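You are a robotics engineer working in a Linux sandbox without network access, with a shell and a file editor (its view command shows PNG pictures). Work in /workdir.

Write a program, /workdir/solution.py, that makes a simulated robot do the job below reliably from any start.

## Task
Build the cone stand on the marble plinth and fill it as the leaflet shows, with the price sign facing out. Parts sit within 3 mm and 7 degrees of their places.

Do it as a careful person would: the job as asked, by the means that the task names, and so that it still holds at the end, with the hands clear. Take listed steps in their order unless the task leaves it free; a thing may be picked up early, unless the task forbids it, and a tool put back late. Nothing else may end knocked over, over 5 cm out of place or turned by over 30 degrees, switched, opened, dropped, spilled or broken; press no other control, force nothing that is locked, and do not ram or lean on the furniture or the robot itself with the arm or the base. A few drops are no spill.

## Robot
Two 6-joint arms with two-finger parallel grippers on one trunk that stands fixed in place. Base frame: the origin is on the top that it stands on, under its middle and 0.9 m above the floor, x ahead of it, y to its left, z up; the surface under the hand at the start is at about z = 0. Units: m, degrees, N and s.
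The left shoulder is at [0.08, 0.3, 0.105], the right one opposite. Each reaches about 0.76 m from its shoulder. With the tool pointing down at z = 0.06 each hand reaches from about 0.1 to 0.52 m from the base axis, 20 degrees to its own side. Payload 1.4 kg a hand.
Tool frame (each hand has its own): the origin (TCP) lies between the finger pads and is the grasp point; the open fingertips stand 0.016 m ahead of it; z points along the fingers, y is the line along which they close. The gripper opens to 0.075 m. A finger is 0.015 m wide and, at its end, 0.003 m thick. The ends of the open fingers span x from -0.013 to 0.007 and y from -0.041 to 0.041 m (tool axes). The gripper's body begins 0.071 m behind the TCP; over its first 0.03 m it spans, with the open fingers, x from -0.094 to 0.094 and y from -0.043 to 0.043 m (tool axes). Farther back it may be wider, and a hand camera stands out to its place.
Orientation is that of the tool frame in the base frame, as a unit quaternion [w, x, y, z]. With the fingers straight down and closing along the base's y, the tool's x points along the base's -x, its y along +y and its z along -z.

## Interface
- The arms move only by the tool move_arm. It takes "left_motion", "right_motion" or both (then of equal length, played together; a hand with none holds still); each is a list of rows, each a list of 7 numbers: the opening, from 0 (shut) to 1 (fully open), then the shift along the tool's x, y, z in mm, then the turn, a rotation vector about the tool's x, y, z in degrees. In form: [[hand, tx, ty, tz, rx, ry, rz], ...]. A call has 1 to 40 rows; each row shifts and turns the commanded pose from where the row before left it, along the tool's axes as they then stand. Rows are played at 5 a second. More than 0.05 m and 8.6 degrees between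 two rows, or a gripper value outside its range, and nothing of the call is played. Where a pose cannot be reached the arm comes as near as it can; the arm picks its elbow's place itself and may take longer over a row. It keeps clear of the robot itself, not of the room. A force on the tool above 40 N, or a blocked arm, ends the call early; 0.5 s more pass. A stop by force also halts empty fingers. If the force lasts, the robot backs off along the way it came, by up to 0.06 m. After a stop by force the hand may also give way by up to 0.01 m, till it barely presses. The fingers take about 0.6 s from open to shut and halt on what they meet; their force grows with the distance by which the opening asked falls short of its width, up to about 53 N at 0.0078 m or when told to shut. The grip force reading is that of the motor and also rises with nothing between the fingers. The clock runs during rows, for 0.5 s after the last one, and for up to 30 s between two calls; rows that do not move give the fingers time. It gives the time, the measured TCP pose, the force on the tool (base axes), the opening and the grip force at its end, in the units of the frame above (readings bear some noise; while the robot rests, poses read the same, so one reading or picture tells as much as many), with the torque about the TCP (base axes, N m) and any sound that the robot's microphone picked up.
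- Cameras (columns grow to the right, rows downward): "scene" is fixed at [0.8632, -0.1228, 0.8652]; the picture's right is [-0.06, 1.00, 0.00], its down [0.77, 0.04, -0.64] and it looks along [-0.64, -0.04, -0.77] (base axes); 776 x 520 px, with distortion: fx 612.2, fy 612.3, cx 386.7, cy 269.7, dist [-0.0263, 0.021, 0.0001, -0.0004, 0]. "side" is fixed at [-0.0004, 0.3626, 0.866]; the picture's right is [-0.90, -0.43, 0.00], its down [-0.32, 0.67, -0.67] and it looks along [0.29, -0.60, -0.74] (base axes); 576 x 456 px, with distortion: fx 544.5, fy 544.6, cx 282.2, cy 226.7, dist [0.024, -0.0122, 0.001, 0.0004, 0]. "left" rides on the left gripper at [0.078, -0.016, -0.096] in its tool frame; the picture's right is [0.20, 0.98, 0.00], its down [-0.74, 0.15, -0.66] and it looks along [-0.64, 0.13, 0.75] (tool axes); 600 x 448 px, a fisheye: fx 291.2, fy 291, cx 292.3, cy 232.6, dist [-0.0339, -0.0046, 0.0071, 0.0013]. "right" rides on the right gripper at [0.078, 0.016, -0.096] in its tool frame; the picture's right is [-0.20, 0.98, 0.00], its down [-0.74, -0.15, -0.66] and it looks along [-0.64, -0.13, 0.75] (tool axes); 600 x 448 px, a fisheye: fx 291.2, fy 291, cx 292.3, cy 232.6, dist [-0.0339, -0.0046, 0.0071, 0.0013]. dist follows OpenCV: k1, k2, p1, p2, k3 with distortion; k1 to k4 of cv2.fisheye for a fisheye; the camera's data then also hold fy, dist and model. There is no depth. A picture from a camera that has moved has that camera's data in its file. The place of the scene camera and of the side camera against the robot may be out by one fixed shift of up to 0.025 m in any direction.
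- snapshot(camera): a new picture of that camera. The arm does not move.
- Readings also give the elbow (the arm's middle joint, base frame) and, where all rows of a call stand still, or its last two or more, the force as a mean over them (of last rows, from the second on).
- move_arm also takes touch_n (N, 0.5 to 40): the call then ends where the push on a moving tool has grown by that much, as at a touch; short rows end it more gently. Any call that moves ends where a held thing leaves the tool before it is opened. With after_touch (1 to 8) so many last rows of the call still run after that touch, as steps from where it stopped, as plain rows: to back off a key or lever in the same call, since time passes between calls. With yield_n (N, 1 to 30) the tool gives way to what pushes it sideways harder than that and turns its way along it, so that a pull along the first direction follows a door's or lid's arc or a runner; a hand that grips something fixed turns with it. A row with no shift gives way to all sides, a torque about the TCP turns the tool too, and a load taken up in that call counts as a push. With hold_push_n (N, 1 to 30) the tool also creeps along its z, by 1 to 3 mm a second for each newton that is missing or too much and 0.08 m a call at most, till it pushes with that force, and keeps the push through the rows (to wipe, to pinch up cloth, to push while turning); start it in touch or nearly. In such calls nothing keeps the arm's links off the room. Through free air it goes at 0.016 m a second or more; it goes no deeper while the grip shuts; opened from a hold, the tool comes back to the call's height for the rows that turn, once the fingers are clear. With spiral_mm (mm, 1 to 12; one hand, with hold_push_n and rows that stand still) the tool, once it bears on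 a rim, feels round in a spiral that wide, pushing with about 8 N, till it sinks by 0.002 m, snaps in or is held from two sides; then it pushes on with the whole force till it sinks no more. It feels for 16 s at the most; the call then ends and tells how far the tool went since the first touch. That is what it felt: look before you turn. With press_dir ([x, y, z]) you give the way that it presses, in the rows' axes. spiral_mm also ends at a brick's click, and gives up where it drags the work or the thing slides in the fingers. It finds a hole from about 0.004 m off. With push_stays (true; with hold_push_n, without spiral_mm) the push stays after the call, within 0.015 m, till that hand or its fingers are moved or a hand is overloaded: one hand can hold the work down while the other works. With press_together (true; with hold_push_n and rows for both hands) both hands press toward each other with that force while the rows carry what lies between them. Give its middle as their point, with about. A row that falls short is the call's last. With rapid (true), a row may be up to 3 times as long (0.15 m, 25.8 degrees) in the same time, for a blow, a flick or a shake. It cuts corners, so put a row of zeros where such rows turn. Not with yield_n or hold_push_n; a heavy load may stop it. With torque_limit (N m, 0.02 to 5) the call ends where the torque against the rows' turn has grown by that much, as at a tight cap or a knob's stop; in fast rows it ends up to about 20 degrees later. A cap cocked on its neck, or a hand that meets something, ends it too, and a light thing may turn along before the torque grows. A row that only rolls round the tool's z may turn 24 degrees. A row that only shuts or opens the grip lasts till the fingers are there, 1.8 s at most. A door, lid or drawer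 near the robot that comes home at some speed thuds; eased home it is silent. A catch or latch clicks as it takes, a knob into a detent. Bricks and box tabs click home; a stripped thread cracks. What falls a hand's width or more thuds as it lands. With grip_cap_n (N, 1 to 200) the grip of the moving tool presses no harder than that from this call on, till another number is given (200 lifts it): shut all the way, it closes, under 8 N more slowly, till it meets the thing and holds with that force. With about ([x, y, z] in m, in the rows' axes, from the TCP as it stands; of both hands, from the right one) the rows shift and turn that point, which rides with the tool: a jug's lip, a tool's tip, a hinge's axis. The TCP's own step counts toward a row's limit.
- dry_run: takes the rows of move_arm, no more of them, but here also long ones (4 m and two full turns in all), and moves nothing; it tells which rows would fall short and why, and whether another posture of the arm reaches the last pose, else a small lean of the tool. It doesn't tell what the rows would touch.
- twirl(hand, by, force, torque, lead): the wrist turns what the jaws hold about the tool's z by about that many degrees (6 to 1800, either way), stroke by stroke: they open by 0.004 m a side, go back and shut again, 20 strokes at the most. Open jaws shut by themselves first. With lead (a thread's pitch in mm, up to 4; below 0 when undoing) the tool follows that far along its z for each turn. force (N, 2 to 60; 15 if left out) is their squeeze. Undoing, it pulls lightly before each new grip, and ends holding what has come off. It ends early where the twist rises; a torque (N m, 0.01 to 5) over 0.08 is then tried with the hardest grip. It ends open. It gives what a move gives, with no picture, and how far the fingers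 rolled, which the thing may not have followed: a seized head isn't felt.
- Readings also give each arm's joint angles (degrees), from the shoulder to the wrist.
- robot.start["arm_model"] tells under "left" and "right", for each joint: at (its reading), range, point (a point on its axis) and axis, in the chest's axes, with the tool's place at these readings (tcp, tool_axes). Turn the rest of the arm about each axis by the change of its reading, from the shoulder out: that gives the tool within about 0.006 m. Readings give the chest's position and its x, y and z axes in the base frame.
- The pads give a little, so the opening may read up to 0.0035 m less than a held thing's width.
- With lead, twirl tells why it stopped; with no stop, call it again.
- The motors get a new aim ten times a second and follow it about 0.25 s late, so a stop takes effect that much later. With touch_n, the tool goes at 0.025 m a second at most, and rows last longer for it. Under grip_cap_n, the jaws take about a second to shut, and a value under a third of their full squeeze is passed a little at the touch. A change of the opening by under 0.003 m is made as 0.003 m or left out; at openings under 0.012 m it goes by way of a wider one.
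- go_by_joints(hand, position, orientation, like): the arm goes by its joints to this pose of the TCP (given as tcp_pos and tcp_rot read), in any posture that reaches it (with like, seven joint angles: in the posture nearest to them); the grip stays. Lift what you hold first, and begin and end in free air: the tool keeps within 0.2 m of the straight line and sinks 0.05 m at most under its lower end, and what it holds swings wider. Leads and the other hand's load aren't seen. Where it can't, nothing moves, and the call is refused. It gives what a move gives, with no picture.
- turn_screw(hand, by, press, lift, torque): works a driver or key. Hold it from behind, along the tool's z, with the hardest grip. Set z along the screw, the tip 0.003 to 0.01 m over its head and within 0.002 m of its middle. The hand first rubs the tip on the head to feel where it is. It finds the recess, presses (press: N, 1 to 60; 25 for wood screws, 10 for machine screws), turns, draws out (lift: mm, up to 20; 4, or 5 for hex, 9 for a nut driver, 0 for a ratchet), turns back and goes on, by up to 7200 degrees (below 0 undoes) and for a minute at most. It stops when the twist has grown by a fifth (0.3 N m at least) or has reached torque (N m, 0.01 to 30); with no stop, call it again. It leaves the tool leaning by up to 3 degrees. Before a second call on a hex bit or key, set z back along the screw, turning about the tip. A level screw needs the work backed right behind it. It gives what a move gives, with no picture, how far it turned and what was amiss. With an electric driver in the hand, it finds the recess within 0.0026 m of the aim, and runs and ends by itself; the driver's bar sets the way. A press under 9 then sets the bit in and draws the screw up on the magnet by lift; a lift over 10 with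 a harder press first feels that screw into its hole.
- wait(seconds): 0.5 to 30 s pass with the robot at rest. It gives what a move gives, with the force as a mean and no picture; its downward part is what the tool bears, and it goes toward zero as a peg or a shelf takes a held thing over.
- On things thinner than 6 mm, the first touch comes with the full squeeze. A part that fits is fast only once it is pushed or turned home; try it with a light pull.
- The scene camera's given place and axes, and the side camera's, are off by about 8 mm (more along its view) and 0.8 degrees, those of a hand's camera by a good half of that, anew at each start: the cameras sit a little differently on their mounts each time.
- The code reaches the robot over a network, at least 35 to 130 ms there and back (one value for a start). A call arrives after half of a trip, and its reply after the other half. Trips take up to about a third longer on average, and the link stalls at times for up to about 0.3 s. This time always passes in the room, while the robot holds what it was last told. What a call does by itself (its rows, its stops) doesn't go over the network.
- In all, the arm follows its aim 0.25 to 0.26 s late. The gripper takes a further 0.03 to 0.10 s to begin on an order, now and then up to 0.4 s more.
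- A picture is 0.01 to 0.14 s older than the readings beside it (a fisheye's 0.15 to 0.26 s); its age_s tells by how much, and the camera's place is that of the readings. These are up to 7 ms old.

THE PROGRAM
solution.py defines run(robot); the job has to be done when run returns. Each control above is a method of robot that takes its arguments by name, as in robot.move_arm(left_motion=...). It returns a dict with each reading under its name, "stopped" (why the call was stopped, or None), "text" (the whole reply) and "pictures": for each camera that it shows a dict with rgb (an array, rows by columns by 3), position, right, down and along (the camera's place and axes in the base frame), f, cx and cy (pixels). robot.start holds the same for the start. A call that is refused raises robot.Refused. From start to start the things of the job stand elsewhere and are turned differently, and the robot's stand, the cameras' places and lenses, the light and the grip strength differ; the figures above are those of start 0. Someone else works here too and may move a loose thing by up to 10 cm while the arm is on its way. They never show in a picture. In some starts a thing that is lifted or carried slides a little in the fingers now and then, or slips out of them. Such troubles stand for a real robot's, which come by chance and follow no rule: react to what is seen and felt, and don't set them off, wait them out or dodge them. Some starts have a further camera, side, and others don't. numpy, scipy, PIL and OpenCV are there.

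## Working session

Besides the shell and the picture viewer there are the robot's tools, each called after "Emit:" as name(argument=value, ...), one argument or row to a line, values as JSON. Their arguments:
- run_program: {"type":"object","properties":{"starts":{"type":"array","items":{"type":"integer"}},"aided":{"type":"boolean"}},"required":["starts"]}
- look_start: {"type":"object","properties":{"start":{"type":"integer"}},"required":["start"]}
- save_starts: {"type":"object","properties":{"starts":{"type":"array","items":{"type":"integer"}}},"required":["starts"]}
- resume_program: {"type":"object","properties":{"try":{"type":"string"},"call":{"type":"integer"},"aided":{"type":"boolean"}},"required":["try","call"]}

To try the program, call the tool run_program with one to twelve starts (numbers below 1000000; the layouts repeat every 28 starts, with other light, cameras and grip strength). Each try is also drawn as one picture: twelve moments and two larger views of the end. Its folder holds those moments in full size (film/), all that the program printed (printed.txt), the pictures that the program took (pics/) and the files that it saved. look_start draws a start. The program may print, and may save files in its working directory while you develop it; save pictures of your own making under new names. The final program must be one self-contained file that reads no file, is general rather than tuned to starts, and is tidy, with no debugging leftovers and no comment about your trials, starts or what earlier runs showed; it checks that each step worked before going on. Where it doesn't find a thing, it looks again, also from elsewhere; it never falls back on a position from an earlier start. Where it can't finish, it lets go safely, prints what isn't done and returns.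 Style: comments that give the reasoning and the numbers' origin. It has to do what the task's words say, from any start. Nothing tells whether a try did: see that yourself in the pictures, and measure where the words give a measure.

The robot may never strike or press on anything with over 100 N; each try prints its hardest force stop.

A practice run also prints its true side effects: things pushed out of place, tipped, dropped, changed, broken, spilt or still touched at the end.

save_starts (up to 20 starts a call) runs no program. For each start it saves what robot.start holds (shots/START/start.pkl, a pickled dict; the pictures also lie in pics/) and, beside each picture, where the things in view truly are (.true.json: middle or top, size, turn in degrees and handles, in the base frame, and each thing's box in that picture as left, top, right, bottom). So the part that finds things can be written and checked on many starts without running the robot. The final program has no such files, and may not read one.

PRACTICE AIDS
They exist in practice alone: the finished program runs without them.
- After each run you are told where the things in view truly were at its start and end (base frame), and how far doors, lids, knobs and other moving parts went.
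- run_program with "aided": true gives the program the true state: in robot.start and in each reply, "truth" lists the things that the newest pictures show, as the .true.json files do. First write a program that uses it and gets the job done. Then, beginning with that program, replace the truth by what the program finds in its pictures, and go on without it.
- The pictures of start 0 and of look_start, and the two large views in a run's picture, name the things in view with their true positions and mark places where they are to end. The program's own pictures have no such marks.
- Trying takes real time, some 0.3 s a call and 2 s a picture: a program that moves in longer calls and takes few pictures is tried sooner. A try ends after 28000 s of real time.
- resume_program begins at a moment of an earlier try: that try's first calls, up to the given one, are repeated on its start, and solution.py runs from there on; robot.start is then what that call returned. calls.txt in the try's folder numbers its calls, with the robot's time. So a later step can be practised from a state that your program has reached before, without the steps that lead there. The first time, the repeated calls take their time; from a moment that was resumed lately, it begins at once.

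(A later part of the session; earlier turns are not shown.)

```bash
cd /workdir && cat src/p7*.py
```

```text
# ---------------------------------------------------------------- the job

def level(x, y, z, yaw_deg=0):
    return shift(x, y, z) @ turn(Z, yaw_deg * DEG)


class Seat:
    """A place for a thing, on a carrier or on the table. The thing comes down to it from above.

    depth: how long the tab and its slot overlap; 0 for a loose fit.
    stages: the heights at which the hand halts to look and to correct.
    releases: the heights at which it may let go, where there is no room to go all the way."""

    def __init__(self, carrier, local, depth=0, stages=(25, 8), releases=(0,)):
        self.carrier, self.local, self.depth, self.releases = carrier, local, depth, releases
        self.stages = (depth + 16, depth + 3.5) if depth else stages

    @property
    def pose(self):
        return self.carrier.pose @ self.local if self.carrier else self.local


# The next step with a thing: the tool's pose is that for taking it or, once it is held, for leaving it.
Step = collections.namedtuple('Step', 'risk arm grasp tool seat')


class Job(Mover):
    FOOT, TAB = 13.5, 18  # the lengths of the parts' lower tabs and of an upright's upper one
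    CONE_GRIP = 14  # N; enough for a cone's weight, and gentle on its paper

    def __init__(self, robot):
        super().__init__(robot)
        new = self.scene.new
        upright, shelf, sign = upright_shape(), shelf_shape(), sign_shape()
        cones = [ConeShape(colour) for colour in (RED, YELLOW, GREEN)]
        standard_grasps(upright, shelf, sign, cones)
        self.plinth = plinth = new('plinth', plinth_shape(), flat=True)
        self.parts_board = board = new('parts board', parts_board_shape(), flat=True)
        self.cone_board = new('cone board', cone_board_shape(), flat=True)
        self.leaflet = new('leaflet', leaflet_shape(), flat=True)
        self.shelf = new('shelf', shelf)
        self.uprights = [new(f'{which} upright', upright) for which in ('first', 'second')]
        self.sign = new('price sign', sign)
        self.cones = [new(f'{name} cone', shape) for name, shape in zip(('red', 'yellow', 'green'), cones)]
        self.cap = new('bottle cap', cap_shape(), flat=True)

        # Where the parts wait on their board, and where the leaflet has them.
        slots = [level(70, 10, HOLDER_TOP, 90), level(70, -80, HOLDER_TOP, 90), level(70, 100, HOLDER_TOP)]
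        self.shelf.seats = [Seat(board, level(-50, 0, HOLDER_TOP + 4, 90), releases=(1,))]
        self.sign.seats = [Seat(board, slot @ way @ shift(0, 0, -SIGN_FOOT), self.FOOT)
                           for slot in slots[::-1] for way in (EYE, HALF_TURN)]
        for part, way in zip(self.uprights, (1, -1)):
            part.seats = [Seat(board, slot @ shift(0, 0, -UPRIGHT_FOOT), self.FOOT) for slot in slots[:2][::way]]
        for part in (self.shelf, self.sign, *self.uprights):
            part.put(board, part.seats[0].local, spread(1, 1))
        upright_z = PLINTH_TOP - UPRIGHT_FOOT
        self.end_slots = [Seat(plinth, level(x, ROW_Y, upright_z, 90), self.FOOT) for x in (-SLOT_X, SLOT_X)]
        self.goals = dict(zip(self.uprights, self.end_slots))
        self.goals[self.shelf] = Seat(plinth, level(0, ROW_Y, upright_z + UPRIGHT_SHOULDER + 4), self.TAB)
        for cone, x in zip(self.cones, (-CONE_PITCH, 0, CONE_PITCH)):  # the tip stands in the plinth's hole
            self.goals[cone] = Seat(plinth, level(x, ROW_Y, 73), stages=(90, 26), releases=(1.5, 10))
        self.goals[self.sign] = Seat(plinth, level(0, SIGN_Y, PLINTH_TOP - SIGN_FOOT), self.FOOT, releases=(0, 7))
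        for part, goal in self.goals.items():
            part.seats = part.seats + (self.end_slots if part in self.uprights else [goal])
        self.done, self.failures, self.halts = set(), collections.Counter(), collections.Counter()

    # ---- getting to know the table and the arms

    def explore(self):
        """Finds all things. Until then the hands stay above the tallest loose thing, and short of
        the far side, where the leaflet and the bottle stand."""
        self.scene.keep_out = [Solid([[(150, 0), (900, 0), (900, 280), (575, 280), (490, 140), (150, 140)]], 2000, ON_EDGE)]
        for arm in self.arms:  # leaning the upper arm back lifts the hand straight off what lies under it
            postures = np.linspace(arm.q, arm.q - [0, 26 * DEG, 0, 0, 0, 0], 8)[1:]
            self.play(arm, link_frames(SHOULDERS[arm.side], postures)[:, 6])
        self.overlook()
        wanted = [self.plinth, self.parts_board, self.cone_board, self.leaflet, *self.cones]
        spots = itertools.cycle(self.SPOTS)
        for count in range(3 * len(self.SPOTS)):
            unsure = [thing for thing in wanted if not thing.confirmed or thing.misses]
            if not unsure:
                self.scene.keep_out = [block((200, 2000, 230), (740, 0, 115))]
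                return
            found = [thing for thing in unsure if thing.known and not thing.misses]
            self.survey(found[count % len(found)].pose[:2, 3] if found and count % 4 < 3 else next(spots))
        raise Trouble('not found: ' + ', '.join(thing.name for thing in unsure))

    def calibrate(self):
        """Lets each arm look at the plinth and at its own board from the most telling postures."""
        for arm in self.arms[::-1]:
            self.park(self.other(arm))
            board = min(self.parts_board, self.cone_board, key=lambda board: norm((board.pose - arm.base)[:2, 3]))
            for things in [[self.plinth]] * 4 + [[board, *self.scene.cargo(board)]] * 3:
                self.inspect(arm, things, (170, 330))

    # ---- choosing how to bring a thing to its seat

    def lift(self, thing):
        """How far a thing has to go straight up to come clear of what holds it."""
        balls = moved_balls(thing.pose, thing.shape.balls)
        return next((height for height in (28, 40, 55, 70)
                     if self.scene.clearance(balls + [0, 0, height, 0], [thing]) > 5), 90)

    def prospects(self, arm, thing, seat, tools, widths):
        """For each grasp: the merit of leaving the thing at a seat, the tool's pose, and the release."""
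        planner = Planner(self.scene, arm, [thing], alone=True)
        merits, poses = zip(*(planner.best_tools(thing.shape, shift(0, 0, release) @ seat.pose, tools, widths,
                                                 LEAVING, seat.stages[0] - release) for release in seat.releases))
        merits = np.array(merits) - 2 * np.arange(len(merits))[:, None]
        best, each = merits.argmax(0), np.arange(len(tools))
        return merits[best, each], np.array(poses)[best, each], np.array(seat.releases)[best]

    def held_prospect(self, thing, seat):
        arm = thing.carrier
        return [each[0] for each in self.prospects(arm, thing, seat, inv(thing.local)[None], np.array([arm.gap]))]

    def bare_spots(self, thing, rests):
        """Random seats on the table or on a board, 2 cm clear of all else."""
        others = [(solid, inv(frame)) for solid, frame in self.scene.solids([thing])]
        boards = self.parts_board, self.cone_board
        for _ in range(1500):
            T = level(RANDOM.uniform(170, 470), RANDOM.uniform(*sorted(board.pose[1, 3] for board in boards)), 0,
                      RANDOM.uniform(0, 360)) @ RANDOM.choice(rests)
            balls = moved_balls(T, thing.shape.balls)
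            on = [board for board in boards if (abs(moved(inv(board.pose), balls[:, :3])[:, :2]) < [122, 132]).all()]
            floors = [board.shape.solids[0] for board in on]
            T, balls = shift(0, 0, BOARD_TOP * len(on)) @ T, balls + [0, 0, BOARD_TOP * len(on), 0]
            if all((solid.distance(moved(back, balls[:, :3])) > balls[:, 3] + 20).all()
                   for solid, back in others if not any(solid is floor for floor in floors)):
                yield Seat(None, T, releases=(1.5,))

    def stopovers(self, thing):
        """Seats where a thing can be left and taken anew; those in which it stands come first."""
        seats = [seat for seat in thing.seats if seat.carrier is self.parts_board]
        if thing is self.sign:  # its foot also goes into the cones' rack, turned any way
            seats += [Seat(self.cone_board, level(RACK_X, y, RACK_TOP - SIGN_FOOT, yaw + 15 * hole), self.FOOT)
                      for yaw in (0, 180, 90, 270, 45, 225, 135, 315) for hole, y in enumerate(RACK_HOLES)]
        others = [part.pose for part in self.goals if part.known and part is not thing]
        yield from (seat for seat in seats if all(norm((other - seat.pose)[:2, 3]) > 20 for other in others))
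        yield from self.bare_spots(thing, thing.shape.rests[:1] if thing in self.cones else thing.shape.rests)

    def plan(self, thing, goal, stopovers=()):
        """The first step of the least risky way to the goal: straight there, or by stopovers at
        which the grasp is changed. Risks add up along a way; 1 is a mere trifle, 10 is bold."""
        grasps = thing.shape.grasps
        halt = 3 + 2 * self.halts[thing]  # the price of a stopover grows, so that there is an end to them

        def risk(merit):
            return np.maximum(6 - merit, 0) ** 2 / 12 + (10 - merit) / 10

        def leg(here, there):
            return here + there + 0.4 * grasps.costs

        if thing.held:
            taking = 0
        else:
            merits, tools = zip(*(Planner(self.scene, arm, [thing], alone=True).best_tools(
                thing.shape, thing.pose, grasps.tools, grasps.widths, TAKING, self.lift(thing)) for arm in self.arms))
            taking = risk(np.array(merits))
        tables, steps = [], []  # for each seat: the risks of all grasps there, and the best step to it
        for seat in itertools.chain([goal], itertools.islice(stopovers, 45)):
            tables.append(risk(np.array([self.prospects(arm, thing, seat, grasps.tools, grasps.widths)[0]
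                                         for arm in self.arms])))
            if thing.held:
                merit, tool, _ = self.held_prospect(thing, seat)
                steps.append(Step(risk(merit), thing.carrier, None, tool, seat))
            else:
                risks = leg(taking, tables[-1])
                side, grasp = np.unravel_index(risks.argmin(), risks.shape)
                steps.append(Step(risks.min(), self.arms[side], grasp, tools[side][grasp], seat))
            legs = halt + np.array([leg(table, np.array(tables)).min((1, 2)) for table in tables])
            onward = np.r_[0, (legs + np.r_[0, legs[1:, 0]]).min(1)[1:]]  # by one more stopover at most
            best = min((step._replace(risk=step.risk + rest) for step, rest in zip(steps, onward)),
                       key=lambda step: step.risk)
            # No stopover can do better than the best taking and the best leaving.
            least = halt + leg(0, tables[0]).min() + (0 if thing.held else leg(taking, 0).min())
            if best.risk < least + 1 + len(steps) / 8:
                break
        return best

    # ---- taking and leaving

    def pick(self, thing, step):
        arm, width = step.arm, thing.shape.grasps.widths[step.grasp]
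        relative, rise = inv(thing.pose) @ step.tool, self.lift(thing)
        self.park(self.other(arm))
        self.set_gap(arm, opening(width, TAKING))
        self.travel(arm, arm.posture(step.tool @ shift(0, 0, -BACK_OFF)))
        self.look(arm.camera, [thing])
        tips = np.array([(0, -width / 2, 10), (0, width / 2, 10)])

        def aim(back):
            tool = thing.pose @ relative
            if not self.is_sure(thing) or norm((tool - step.tool)[:3, 3]) > 12:
                raise Trouble(f'the {thing.name} is no longer where it was')
            return tool @ shift(0, 0, -back)

        try:
            for back, tolerance in ((25, 2), (0, 1.2)):
                self.steer(arm, lambda: aim(back), tips, tolerance, [thing])
            before = aim(0)
            self.set_gap(arm, 0, grip_cap_n=self.CONE_GRIP if thing in self.cones else 200)
            if not max(width - 8, 2) < arm.gap < width + 5:
                raise Trouble(f'the fingers did not close on the {thing.name}')
        except Trouble:
            self.set_gap(arm, opening(width, TAKING))
            self.glide(arm, step.tool @ shift(0, 0, -BACK_OFF))
            raise
        # The pads centre and square the thing; only what is off within their plane stays so.
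        off = step_between(before, arm.pose) * [1, 0, 1, 0, 1, 0]
        thing.put(arm, inv(relative @ motion(off)),
                  spread(1, (2, 1.5, 2)) if thing in self.cones else spread((1, 0.5, 1), (1.2, 1.5, 1.2)))
        arm.held, thing.misses = thing, 0
        self.glide(arm, shift(0, 0, rise) @ arm.pose, 4)
        self.look(arm.camera, [thing])

    def place(self, thing, seat):
        arm = thing.carrier
        _, tool, release = self.held_prospect(thing, seat)
        turned = inv(seat.pose) @ shift(0, 0, -release) @ tool @ thing.local  # the symmetry that was chosen
        subjects = [thing, seat.carrier] if seat.carrier else []
        points = thing.shape.balls[:, :3]
        heights = moved(seat.pose @ turned, points)[:, 2]
        lowest = points[heights < heights.min() + 5]

        def aim(height):
            now = shift(0, 0, height) @ seat.pose @ turned @ inv(thing.local)
            if not all(self.is_sure(each) for each in subjects) or norm((now - tool)[:2, 3]) > 30:
                raise Trouble(f'the {thing.name} or its seat is not where it should be')
            return now

        def doubt():  # the tabs' chamfers catch about twice the 0.85 mm that is allowed
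            return np.sqrt(self.scene.belief.doubt(seat.carrier, thing)[1].diagonal()[:2].max())

        def come_to(height, tolerance):
            return self.steer(arm, lambda: aim(height), moved(thing.local, lowest), tolerance, subjects)

        self.park(self.other(arm))
        self.travel(arm, arm.posture(aim(seat.stages[0])))
        seen = self.look(arm.camera, subjects)
        try:
            for attempt in range(5):
                if seat.depth and not self.watcher and (attempt or not seen >= set(subjects) or doubt() > 0.85):
                    self.watch(arm, subjects)
                come_to(seat.stages[0], 2)
                come_to(seat.stages[1], 0.7 if seat.depth else 1.5)
                if not seat.depth:
                    self.glide(arm, aim(release), 4)
                    break
                self.glide(arm, aim(release - 1 if release else -8), 3)  # a push of some 8 N
                if attempt >= 2 and (arm.pose - aim(release))[2, 3] > 3:
                    self.play(arm, [], hold_push_n=10, spiral_mm=4, press_dir=(-arm.pose[2, :3]).tolist())
                self.relax(arm)
                thing.loosen(thing.leeway / 4)
                self.look_on(arm, subjects)
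                if self.offset(thing, seat)[0] < release + 3:
                    break
                self.back_up(arm, seat)
            else:
                raise Trouble(f'the {thing.name} does not go into its place')
        except Trouble:
            if arm.held:
                self.back_up(arm, seat)
            raise
        self.park(self.other(arm))
        arm.held = None
        thing.put(seat.carrier, seat.local @ turned, spread((1.5, 1.5, 3), 3))
        self.set_gap(arm, opening(max(arm.gap, 6), LEAVING))
        self.glide(arm, arm.pose @ shift(0, 0, -BACK_OFF))
        self.look(arm.camera, [thing])

    def put_down(self, thing):
        """Leaves a held thing on a bare spot: at rest if the grasp allows, or else as it hangs."""
        balls = moved_balls(thing.pose, thing.shape.balls)
        hanging = pose(thing.pose[:3, :3], (thing.pose[2, 3] - (balls[:, 2] - balls[:, 3]).min()) * Z)
        for rests in (thing.shape.rests, [hanging], [hanging]):
            seats = itertools.islice(self.bare_spots(thing, rests), 40)
            merit, seat = max(((self.held_prospect(thing, seat)[0], seat) for seat in seats),
                              key=lambda pair: pair[0], default=(-1, None))
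            if merit > 0:
                try:
                    return self.place(thing, seat)
                except Trouble as trouble:
                    if not thing.held:
                        raise
                    print(trouble)
        raise Trouble(f'there is no room to put the {thing.name} down')

    def back_up(self, arm, seat):
        """Lifts the held thing straight out of its seat."""
        self.glide(arm, shift(0, 0, max(seat.stages[0] - (arm.held.pose - seat.pose)[2, 3], 0)) @ arm.pose, 4)
        arm.strain(1.5)

    def watch(self, arm, things):
        """Brings the other hand's camera to where it sees both the held thing and its seat."""
        if self.inspect(self.other(arm), things, (170, 300)):
            self.watcher = self.other(arm)

    # ---- checking, and the order of the work

    def offset(self, thing, seat):
        """How far (mm) and by what angle a thing is from a seat, up to its symmetries."""
        steps = np.array([step_between(seat.pose @ symmetry, thing.pose) for symmetry in thing.shape.symmetries])
        if thing in self.cones:
            steps[:, 5] = 0
        return norm(steps[0, :3]), norm(steps[:, 3:], axis=1).min()

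    def check(self, thing):
        """Looks whether a thing sits in its place. A near miss gets a second and a third look."""
        self.done.discard(thing)
        for _ in range(3):
            self.locate(thing)
            if thing in self.uprights:
                nearest = min(self.end_slots, key=lambda slot: self.offset(thing, slot))
                if self.offset(thing, nearest)[0] < 20:
                    self.goals[thing] = nearest
            distance, angle = self.offset(thing, self.goals[thing])
            if distance < 2.4 and angle < 5.5 * DEG:  # a little within the task's 3 mm and 7 degrees
                thing.hand_over(self.plinth, spread(0.5, 1))
                self.done.add(thing)
            if thing in self.done or distance > 8:
                break
            thing.loosen(thing.leeway / 2)
        return thing in self.done

    def next_part(self):
        """The part that the leaflet's order calls for; None when all are done."""
        held = [arm.held for arm in self.arms if arm.held]
        if held:
            return held[0]
        uprights = [upright for upright in self.uprights if upright not in self.done]
        if uprights:  # either may go into either slot
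            taken = [self.goals[upright] for upright in self.uprights if upright in self.done]
            for upright in uprights:
                if not self.is_sure(upright) and self.check(upright):
                    return self.next_part()
            pairs = [(upright, slot) for upright in uprights for slot in self.end_slots if slot not in taken]
            upright, self.goals[upright] = min(pairs, key=lambda pair: self.plan(*pair).risk + self.failures[pair[0]])
            return upright
        red, yellow, green = self.cones  # the middle one goes in best while it has no neighbours
        cones = sorted([yellow, red, green], key=lambda cone: self.failures[cone])
        return next((part for part in [self.shelf, *cones, self.sign] if part not in self.done), None)

    def advance(self, thing):
        """Takes a thing to its place or to a stopover, and checks the outcome."""
        if thing.held and not self.is_sure(thing) and not self.inspect(self.other(thing.carrier), [thing]) >= {thing}:
            self.put_down(thing)  # it has shifted in the fingers, and is easier to find on the table
        for other in self.scene.things:  # whatever has been moved may be in the way
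            if other.confirmed and other.misses > 1 and not other.held and other is not thing:
                if other is self.cap:  # too small to be worth a search; it is found again in passing
                    other.lose()
                else:
                    self.check(other) if other in self.done else self.locate(other)
        if not self.is_sure(self.plinth):
            self.locate(self.plinth)
        if not thing.held and self.check(thing):
            return
        goal, stopovers = self.goals[thing], []
        while True:
            step = self.plan(thing, goal, itertools.chain(stopovers, self.stopovers(thing)))
            # A cone that lies awkwardly waits for its turn to come again: the others may make room.
            if step.risk > (9 + 6 * self.failures[thing] if thing in self.cones and not thing.held else 40):
                if thing.held:
                    self.put_down(thing)
                raise Trouble(f'no good grasp brings the {thing.name} on')
            try:
                if thing.held:
                    self.place(thing, step.seat)
                    break
                self.pick(thing, step)
                stopovers = [step.seat]
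            except Trouble:
                if thing.held or self.is_sure(thing):
                    step.arm.setbacks.append(step.tool)
                raise
        if step.seat is not goal:
            self.halts[thing] += 1
        elif not self.check(thing):
            raise Trouble(f'the {thing.name} has not stayed in its place')

    def review(self):
        """Looks the finished stand over; a part that does not show in its place is checked by itself."""
        parts, seen = list(self.goals), set()
        for part in parts:
            part.loosen(part.leeway / 3)
        for _ in range(3):
            seen |= self.inspect(self.arm_for(self.plinth.pose[:3, 3]), [self.plinth, *parts], (190, 300))
        for part in parts:
            if part not in seen or not self.is_sure(part) or self.offset(part, self.goals[part])[0] > 2.4:
                self.check(part)

    def build(self):
        self.explore()
        self.calibrate()
        for _ in range(60):
            thing = None
            try:
                thing = self.next_part()
                if thing:
                    self.advance(thing)
                else:
                    self.review()
                    if self.done >= set(self.goals):
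                        return
            except Trouble as trouble:
                print(trouble)
                self.failures[thing] += 1
                if self.failures[thing] > 10:
                    return

    def finish(self):
        """Puts down whatever is still held, takes the hands away and tells what is not done."""
        for arm in self.arms:
            try:
                if arm.held:
                    self.put_down(arm.held)
                self.park(arm)
            except Trouble as trouble:
                print(trouble)
        missing = [part.name for part in self.goals if part not in self.done]
        print('Not in place: ' + ', '.join(missing) if missing else 'The stand is built and filled.')


def run(robot):
    job = Job(robot)
    try:
        job.build()
    except Trouble as trouble:
        print(trouble)
    job.finish()
```

```bash
cd /workdir && cat dev/hook.py dev/m3.py mk.sh ed.py sh.py sb.py; ls; ls -d runs/* tries/* 2>/dev/null | tail -20
```

```text
# ======== development only
import pickle, time, traceback
np.set_printoptions(precision=1, suppress=True, linewidth=200)
LOG = []
class Spy:
    def __init__(s, robot): s.r = robot; s.start = robot.start; s.Refused = robot.Refused; s.n = 0; s.truth = robot.start.get('truth'); s.job = None; s.last = robot.start
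    def __getattr__(s, name):
        def call(**kw):
            e = dict(n=s.n + 1, call=name, kw=kw)
            if s.job:
                e['cmd'] = {a.side: a.command for a in s.job.arms}; e['err'] = {a.side: a.errors.copy() for a in s.job.arms}
                e['things'] = {t.name: (getattr(t.carrier, 'name', None) or getattr(t.carrier, 'side', None), t.local, t.pose) for t in s.job.scene.things if t.known}
                e['gap'] = {a.side: a.gap for a in s.job.arms}; e['q'] = {a.side: a.q for a in s.job.arms}; e['over'] = s.job.scene.overview.local; e['flags'] = {t.name: (t.misses, t.confirmed) for t in s.job.scene.things}; e['grip'] = {a.side: a.grip for a in s.job.arms}; e['done'] = [t.name for t in s.job.done]; e['slots'] = [s.job.end_slots.index(s.job.goals[u]) for u in s.job.uprights]
                if name == 'snapshot': e['cov'] = s.job.scene.belief.cov.astype(np.float64)
            r = getattr(s.r, name)(**kw); s.n += 1
            if r.get('truth'): s.truth = r['truth']
            if 'clock' in r: s.last = r
            e['r'] = {k: v for k, v in r.items() if k != 'arm_model'}
            LOG.append(e)
            if name != 'dry_run' and name != 'snapshot':
                ex = [l for l in r['text'].split('\n') if not l.startswith(('left_', 'right_', 'chest', 'clock', 'right joints', 'left joints'))]
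                if ex: print('   #%d TEXT' % s.n, ex)
            return r
        return call
def say(*a): print('#%d %.0fs' % (SPY.n, SPY.last['clock']), *a, flush=True)
_fit, _track, _detect, _look = Scene.fit, Scene.track, Scene.detect, Mover.look
def print(*a, **k): __import__('builtins').print(*(['#%d !!' % SPY.n] if a and isinstance(a[0], Trouble) else []), *a, **k)
FITS = []; NOTES = []
def fit_(s, p, t, *a):
    f = _fit(s, p, t, *a); f.thing = t; f.sur = s.belief.surprise(p.camera, t, f) if f.expected >= 12 and t.known else -1; FITS.append(f); return f
def short(t): return ''.join(w[:2] for w in t.name.split())
def track_(s, p, t, insist):
    FITS.clear(); m = t.misses; r = _track(s, p, t, insist)
    if FITS and (insist or FITS[0].expected >= 20 and (len(FITS) > 1 or t.name == 'plinth')): NOTES.append(short(t) + ('+' if r else '-' if t.misses > m else '?') + '>'.join('%d/%d(%.0f)' % (f.matched, f.expected, f.sur) for f in FITS))
    return r
def detect_(s, p, t, *a):
    FITS.clear(); r = _detect(s, p, t, *a)
    if r: NOTES.append('DET[%s %s %s]' % (short(t), t.pose[:3, 3], max(('%d/%d' % (f.matched, f.expected) for f in FITS if f.thing is t), key=lambda x: eval('2*' + x.replace('/', '-')))))
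    return r
def vec(A, B): return step_between(A, B) / spread(1, 1)
def look_(s, cam, *a):
    NOTES.clear(); r = _look(s, cam, *a)
    for arm in s.arms:
        if arm.held:
            t = arm.held; T, cov = s.scene.belief.doubt(s.plinth, t)
            if getattr(t, 'first', None) is None or t.first[0] != s.picks: t.first = (s.picks, t.local); NOTES.append('local %s' % t.local[:3, 3])
            NOTES.append('| slid %s sd %s' % (vec(inv(t.first[1]), inv(t.local)), np.sqrt(np.diag(cov)) / spread(1, 1)))
            if t in s.goals and s.offset(t, s.goals[t])[0] < 110:
                NOTES.append('at %s' % min((vec(s.goals[t].pose, t.pose @ y) for y in t.shape.symmetries), key=lambda v: norm(v[3:])))
    say('look', cam.name[0], *NOTES); return r
Scene.fit, Scene.track, Scene.detect, Mover.look = fit_, track_, detect_, look_
Job.picks = 0
def wrap(name, before, after=None):
    f = getattr(Job, name)
    def g(s, *a, **k):
        t0 = time.process_time()
        if before: before(s, *a, **k)
        r = f(s, *a, **k)
        if after: after(s, r, time.process_time() - t0, *a, **k)
        return r
    setattr(Job, name, g)
def on_pick(s, t, st):
    s.picks += 1; G = t.shape.grasps; g = st.grasp
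    say('PICK', t.name, st.arm.side, 'at', t.pose[:3, 3], 'grasp', G.tools[g][:3, 3], 'y', G.tools[g][:3, 1], 'z', G.tools[g][:3, 2], 'w', G.widths[g], 'tool z', st.tool[:3, 2], 'lift', s.lift(t))
wrap('pick', on_pick, lambda s, r, dt, t, st: say('  held gap %.1f grip %.0f' % (st.arm.gap, SPY.last[st.arm.side + '_grip_force'])))
wrap('place', lambda s, t, seat: say('PLACE', t.name, 'goal' if seat is s.goals.get(t) else 'stopover', seat.pose[:3, 3], 'release', s.held_prospect(t, seat)[2]))
wrap('plan', None, lambda s, r, dt, t, goal, *a: a and say('plan', t.name, '%.1f' % r[0], r[1].side, 'direct' if r[4] is goal else 'via', '%.0fs' % dt))
wrap('check', None, lambda s, r, dt, t: s.offset(t, s.goals[t])[0] < 40 and say('sits', t.name, r, min((vec(s.goals[t].pose, t.pose @ y) for y in t.shape.symmetries), key=lambda v: norm(v[3:]))))
wrap('watch', lambda s, *a: say('WATCH'))
wrap('review', lambda s: say('REVIEW'))
wrap('calibrate', lambda s: say('CALIBRATE'), lambda s, r, dt: show(s))
def show(job):
    for a in job.arms: print(a.side, *[str(np.round(x, 2).tolist()) for x in (a.errors / np.r_[spread(1, 1), [DEG] * 18, spread(1, 1)]).reshape(5, 6)])
    print('  ', *['%s %s' % (short(t), t.pose[:3, 3]) for t in job.scene.things if t.known])
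def run(robot):
    global SPY
    SPY = Spy(robot); t0 = time.time()
    try:
        job = Job(SPY); SPY.job = job
        try: main(job)
        except Trouble as t: print(t)
        job.finish()
    except Exception: traceback.print_exc(file=__import__('sys').stdout)
    finally:
        if SPY.job: show(SPY.job)
        print('real %.0f s, cpu %.0f s' % (time.time() - t0, time.process_time()))
        pickle.dump(dict(start=robot.start, log=LOG), open('log.pkl', 'wb'))
def main(job):
    job.build()
#!/bin/bash
cd /workdir; cat src/p*.py dev/hook.py dev/$1.py > solution.py; python -m py_compile solution.py && wc -l solution.py
def edit(name,*pairs):
    import glob
    p=glob.glob('/workdir/src/%s*.py'%name)[0] if len(name)==2 else name;s=open(p).read()
    for a,b in zip(pairs[::2],pairs[1::2]):
        assert s.count(a)==1,(s.count(a),a)
        s=s.replace(a,b)
    open(p,'w').write(s)
"""show logged pictures with the believed outlines: sh.py run n1 n2 ... (state after the picture)"""
from rp import *
import rp
from cm import cmap
class R: pass
_jobs={}
def newjob(D):
    r=R();r.start=D['start'];r.Refused=Exception;return Job(r)
def restore(job,L,n,after=False):
    """state just before call n (after: just before the next call)"""
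    e=L[n-1+after];S=job.scene;names={t.name:t for t in S.things};names.update({a.side:a for a in S.arms});names[None]=None
    last=[f['r'] for f in L[:n-1+after] if 'left_tcp_pos' in f['r']]
    for a in S.arms:
        a.q=None
        if last: a.take(last[-1])
        a.q=e['q'][a.side];a.errors=e['err'][a.side].copy();a.nudge(0);a.held=None;a.command=e['cmd'][a.side]
    S.overview.local=e['over']
    for t in S.things:
        t.misses,t.confirmed=e.get('flags',{}).get(t.name,(0,True))
        if t.name in e['things']:
            c,t.local,_=e['things'][t.name];t.carrier=names[c]
            if t.held: t.carrier.held=t
        elif t.carrier is None or t.carrier.known: t.local=None
    S.belief.cov=[f['cov'] for f in L[:n+after] if 'cov' in f][-1].copy()
    return e
def camera_of(job,name): return job.scene.overview if name=='scene' else [a for a in job.arms if a.side==name][0].camera
def show(job,L,n,sc=1.0,after=True):
    restore(job,L,n,after);c=L[n-1]['kw']['camera'];rgb=L[n-1]['r']['pictures'][c]['rgb']
    im=overlay(job,type('A',(),dict(camera=camera_of(job,c))),rgb,sc);cv2.putText(im,str(n),(5,20),0,.7,(0,255,255),2);return im
if __name__=='__main__':
    D=readlog(sys.argv[1]);L=D['log'];job=newjob(D);ns=[int(a) for a in sys.argv[2:] if a.isdigit()];ims=[]
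    for n in ns:
        ims.append(show(job,L,n,1.1 if len(ns)<=4 else .85))
        if 'c' in sys.argv: ims.append(cv2.resize(cmap(L[n-1]['r']['pictures'][L[n-1]['kw']['camera']]['rgb']),ims[-1].shape[1::-1]))
    mont(ims,'v/m.png',2 if len(ims)<=4 else 3)
"""before/after overlays, zoomed: sb.py run n:thing ..."""
from sh import *
D=readlog(sys.argv[1]);L=D['log'];job=newjob(D);ims=[]
for a in sys.argv[2:]:
    n,name=a.split(':');n=int(n);t=[t for t in job.scene.things if t.name.startswith(name)][0]
    c=L[n-1]['kw']['camera'];rgb=L[n-1]['r']['pictures'][c]['rgb'];cam=camera_of(job,c);ctr=None
    for after in (False,True,None):
        restore(job,L,n,bool(after))
        if ctr is None: u=cam.project(moved(inv(cam.pose)@t.pose,t.shape.balls[:,:3]));ctr=u.mean(0);h=max(np.ptp(u,axis=0).max()*.8,50)
        sc=min(280/h,5)
        if after is None: im=cv2.resize(cmap(rgb),(int(rgb.shape[1]*sc),int(rgb.shape[0]*sc)))
        else: im=overlay(job,type('A',(),dict(camera=cam)),rgb,sc)
        im=cv2.getRectSubPix(im,(560,560),tuple((ctr*sc).tolist()));cv2.putText(im,a,(5,20),0,.7,(0,255,255),2);ims.append(im)
mont(ims,'v/m.png',3)
__pycache__
a1.py
a2.py
a3.py
a4.py
a5.py
ana.py
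cal18.pkl
cm.py
dev
dv.py
ed.py
fake.py
geo.py
kin0.py
mk.sh
mont.py
pics
rp.py
runs
sb.py
sh.py
shots
solution.py
src
src_v1
src_v2
src_v3
start0
t1.py
t10.py
t11.py
t12.py
t13.py
t14.py
t15.py
t16.py
t17.py
t18.py
t19.py
t2.py
t20.py
t3.py
t4.py
t5.py
t6.py
t7.py
t8.py
t9.py
tr.py
v
zm.py
runs/008_start0
runs/008_start21
runs/008_start27
runs/008_start5
runs/009_start11
runs/009_start3
runs/010_start0
runs/010_start5
runs/011_start114
runs/011_start116
runs/011_start120
runs/011_start125
runs/011_start130
runs/011_start139
runs/012_start198
runs/012_start200
runs/012_start204
runs/012_start209
runs/012_start214
runs/012_start217
```

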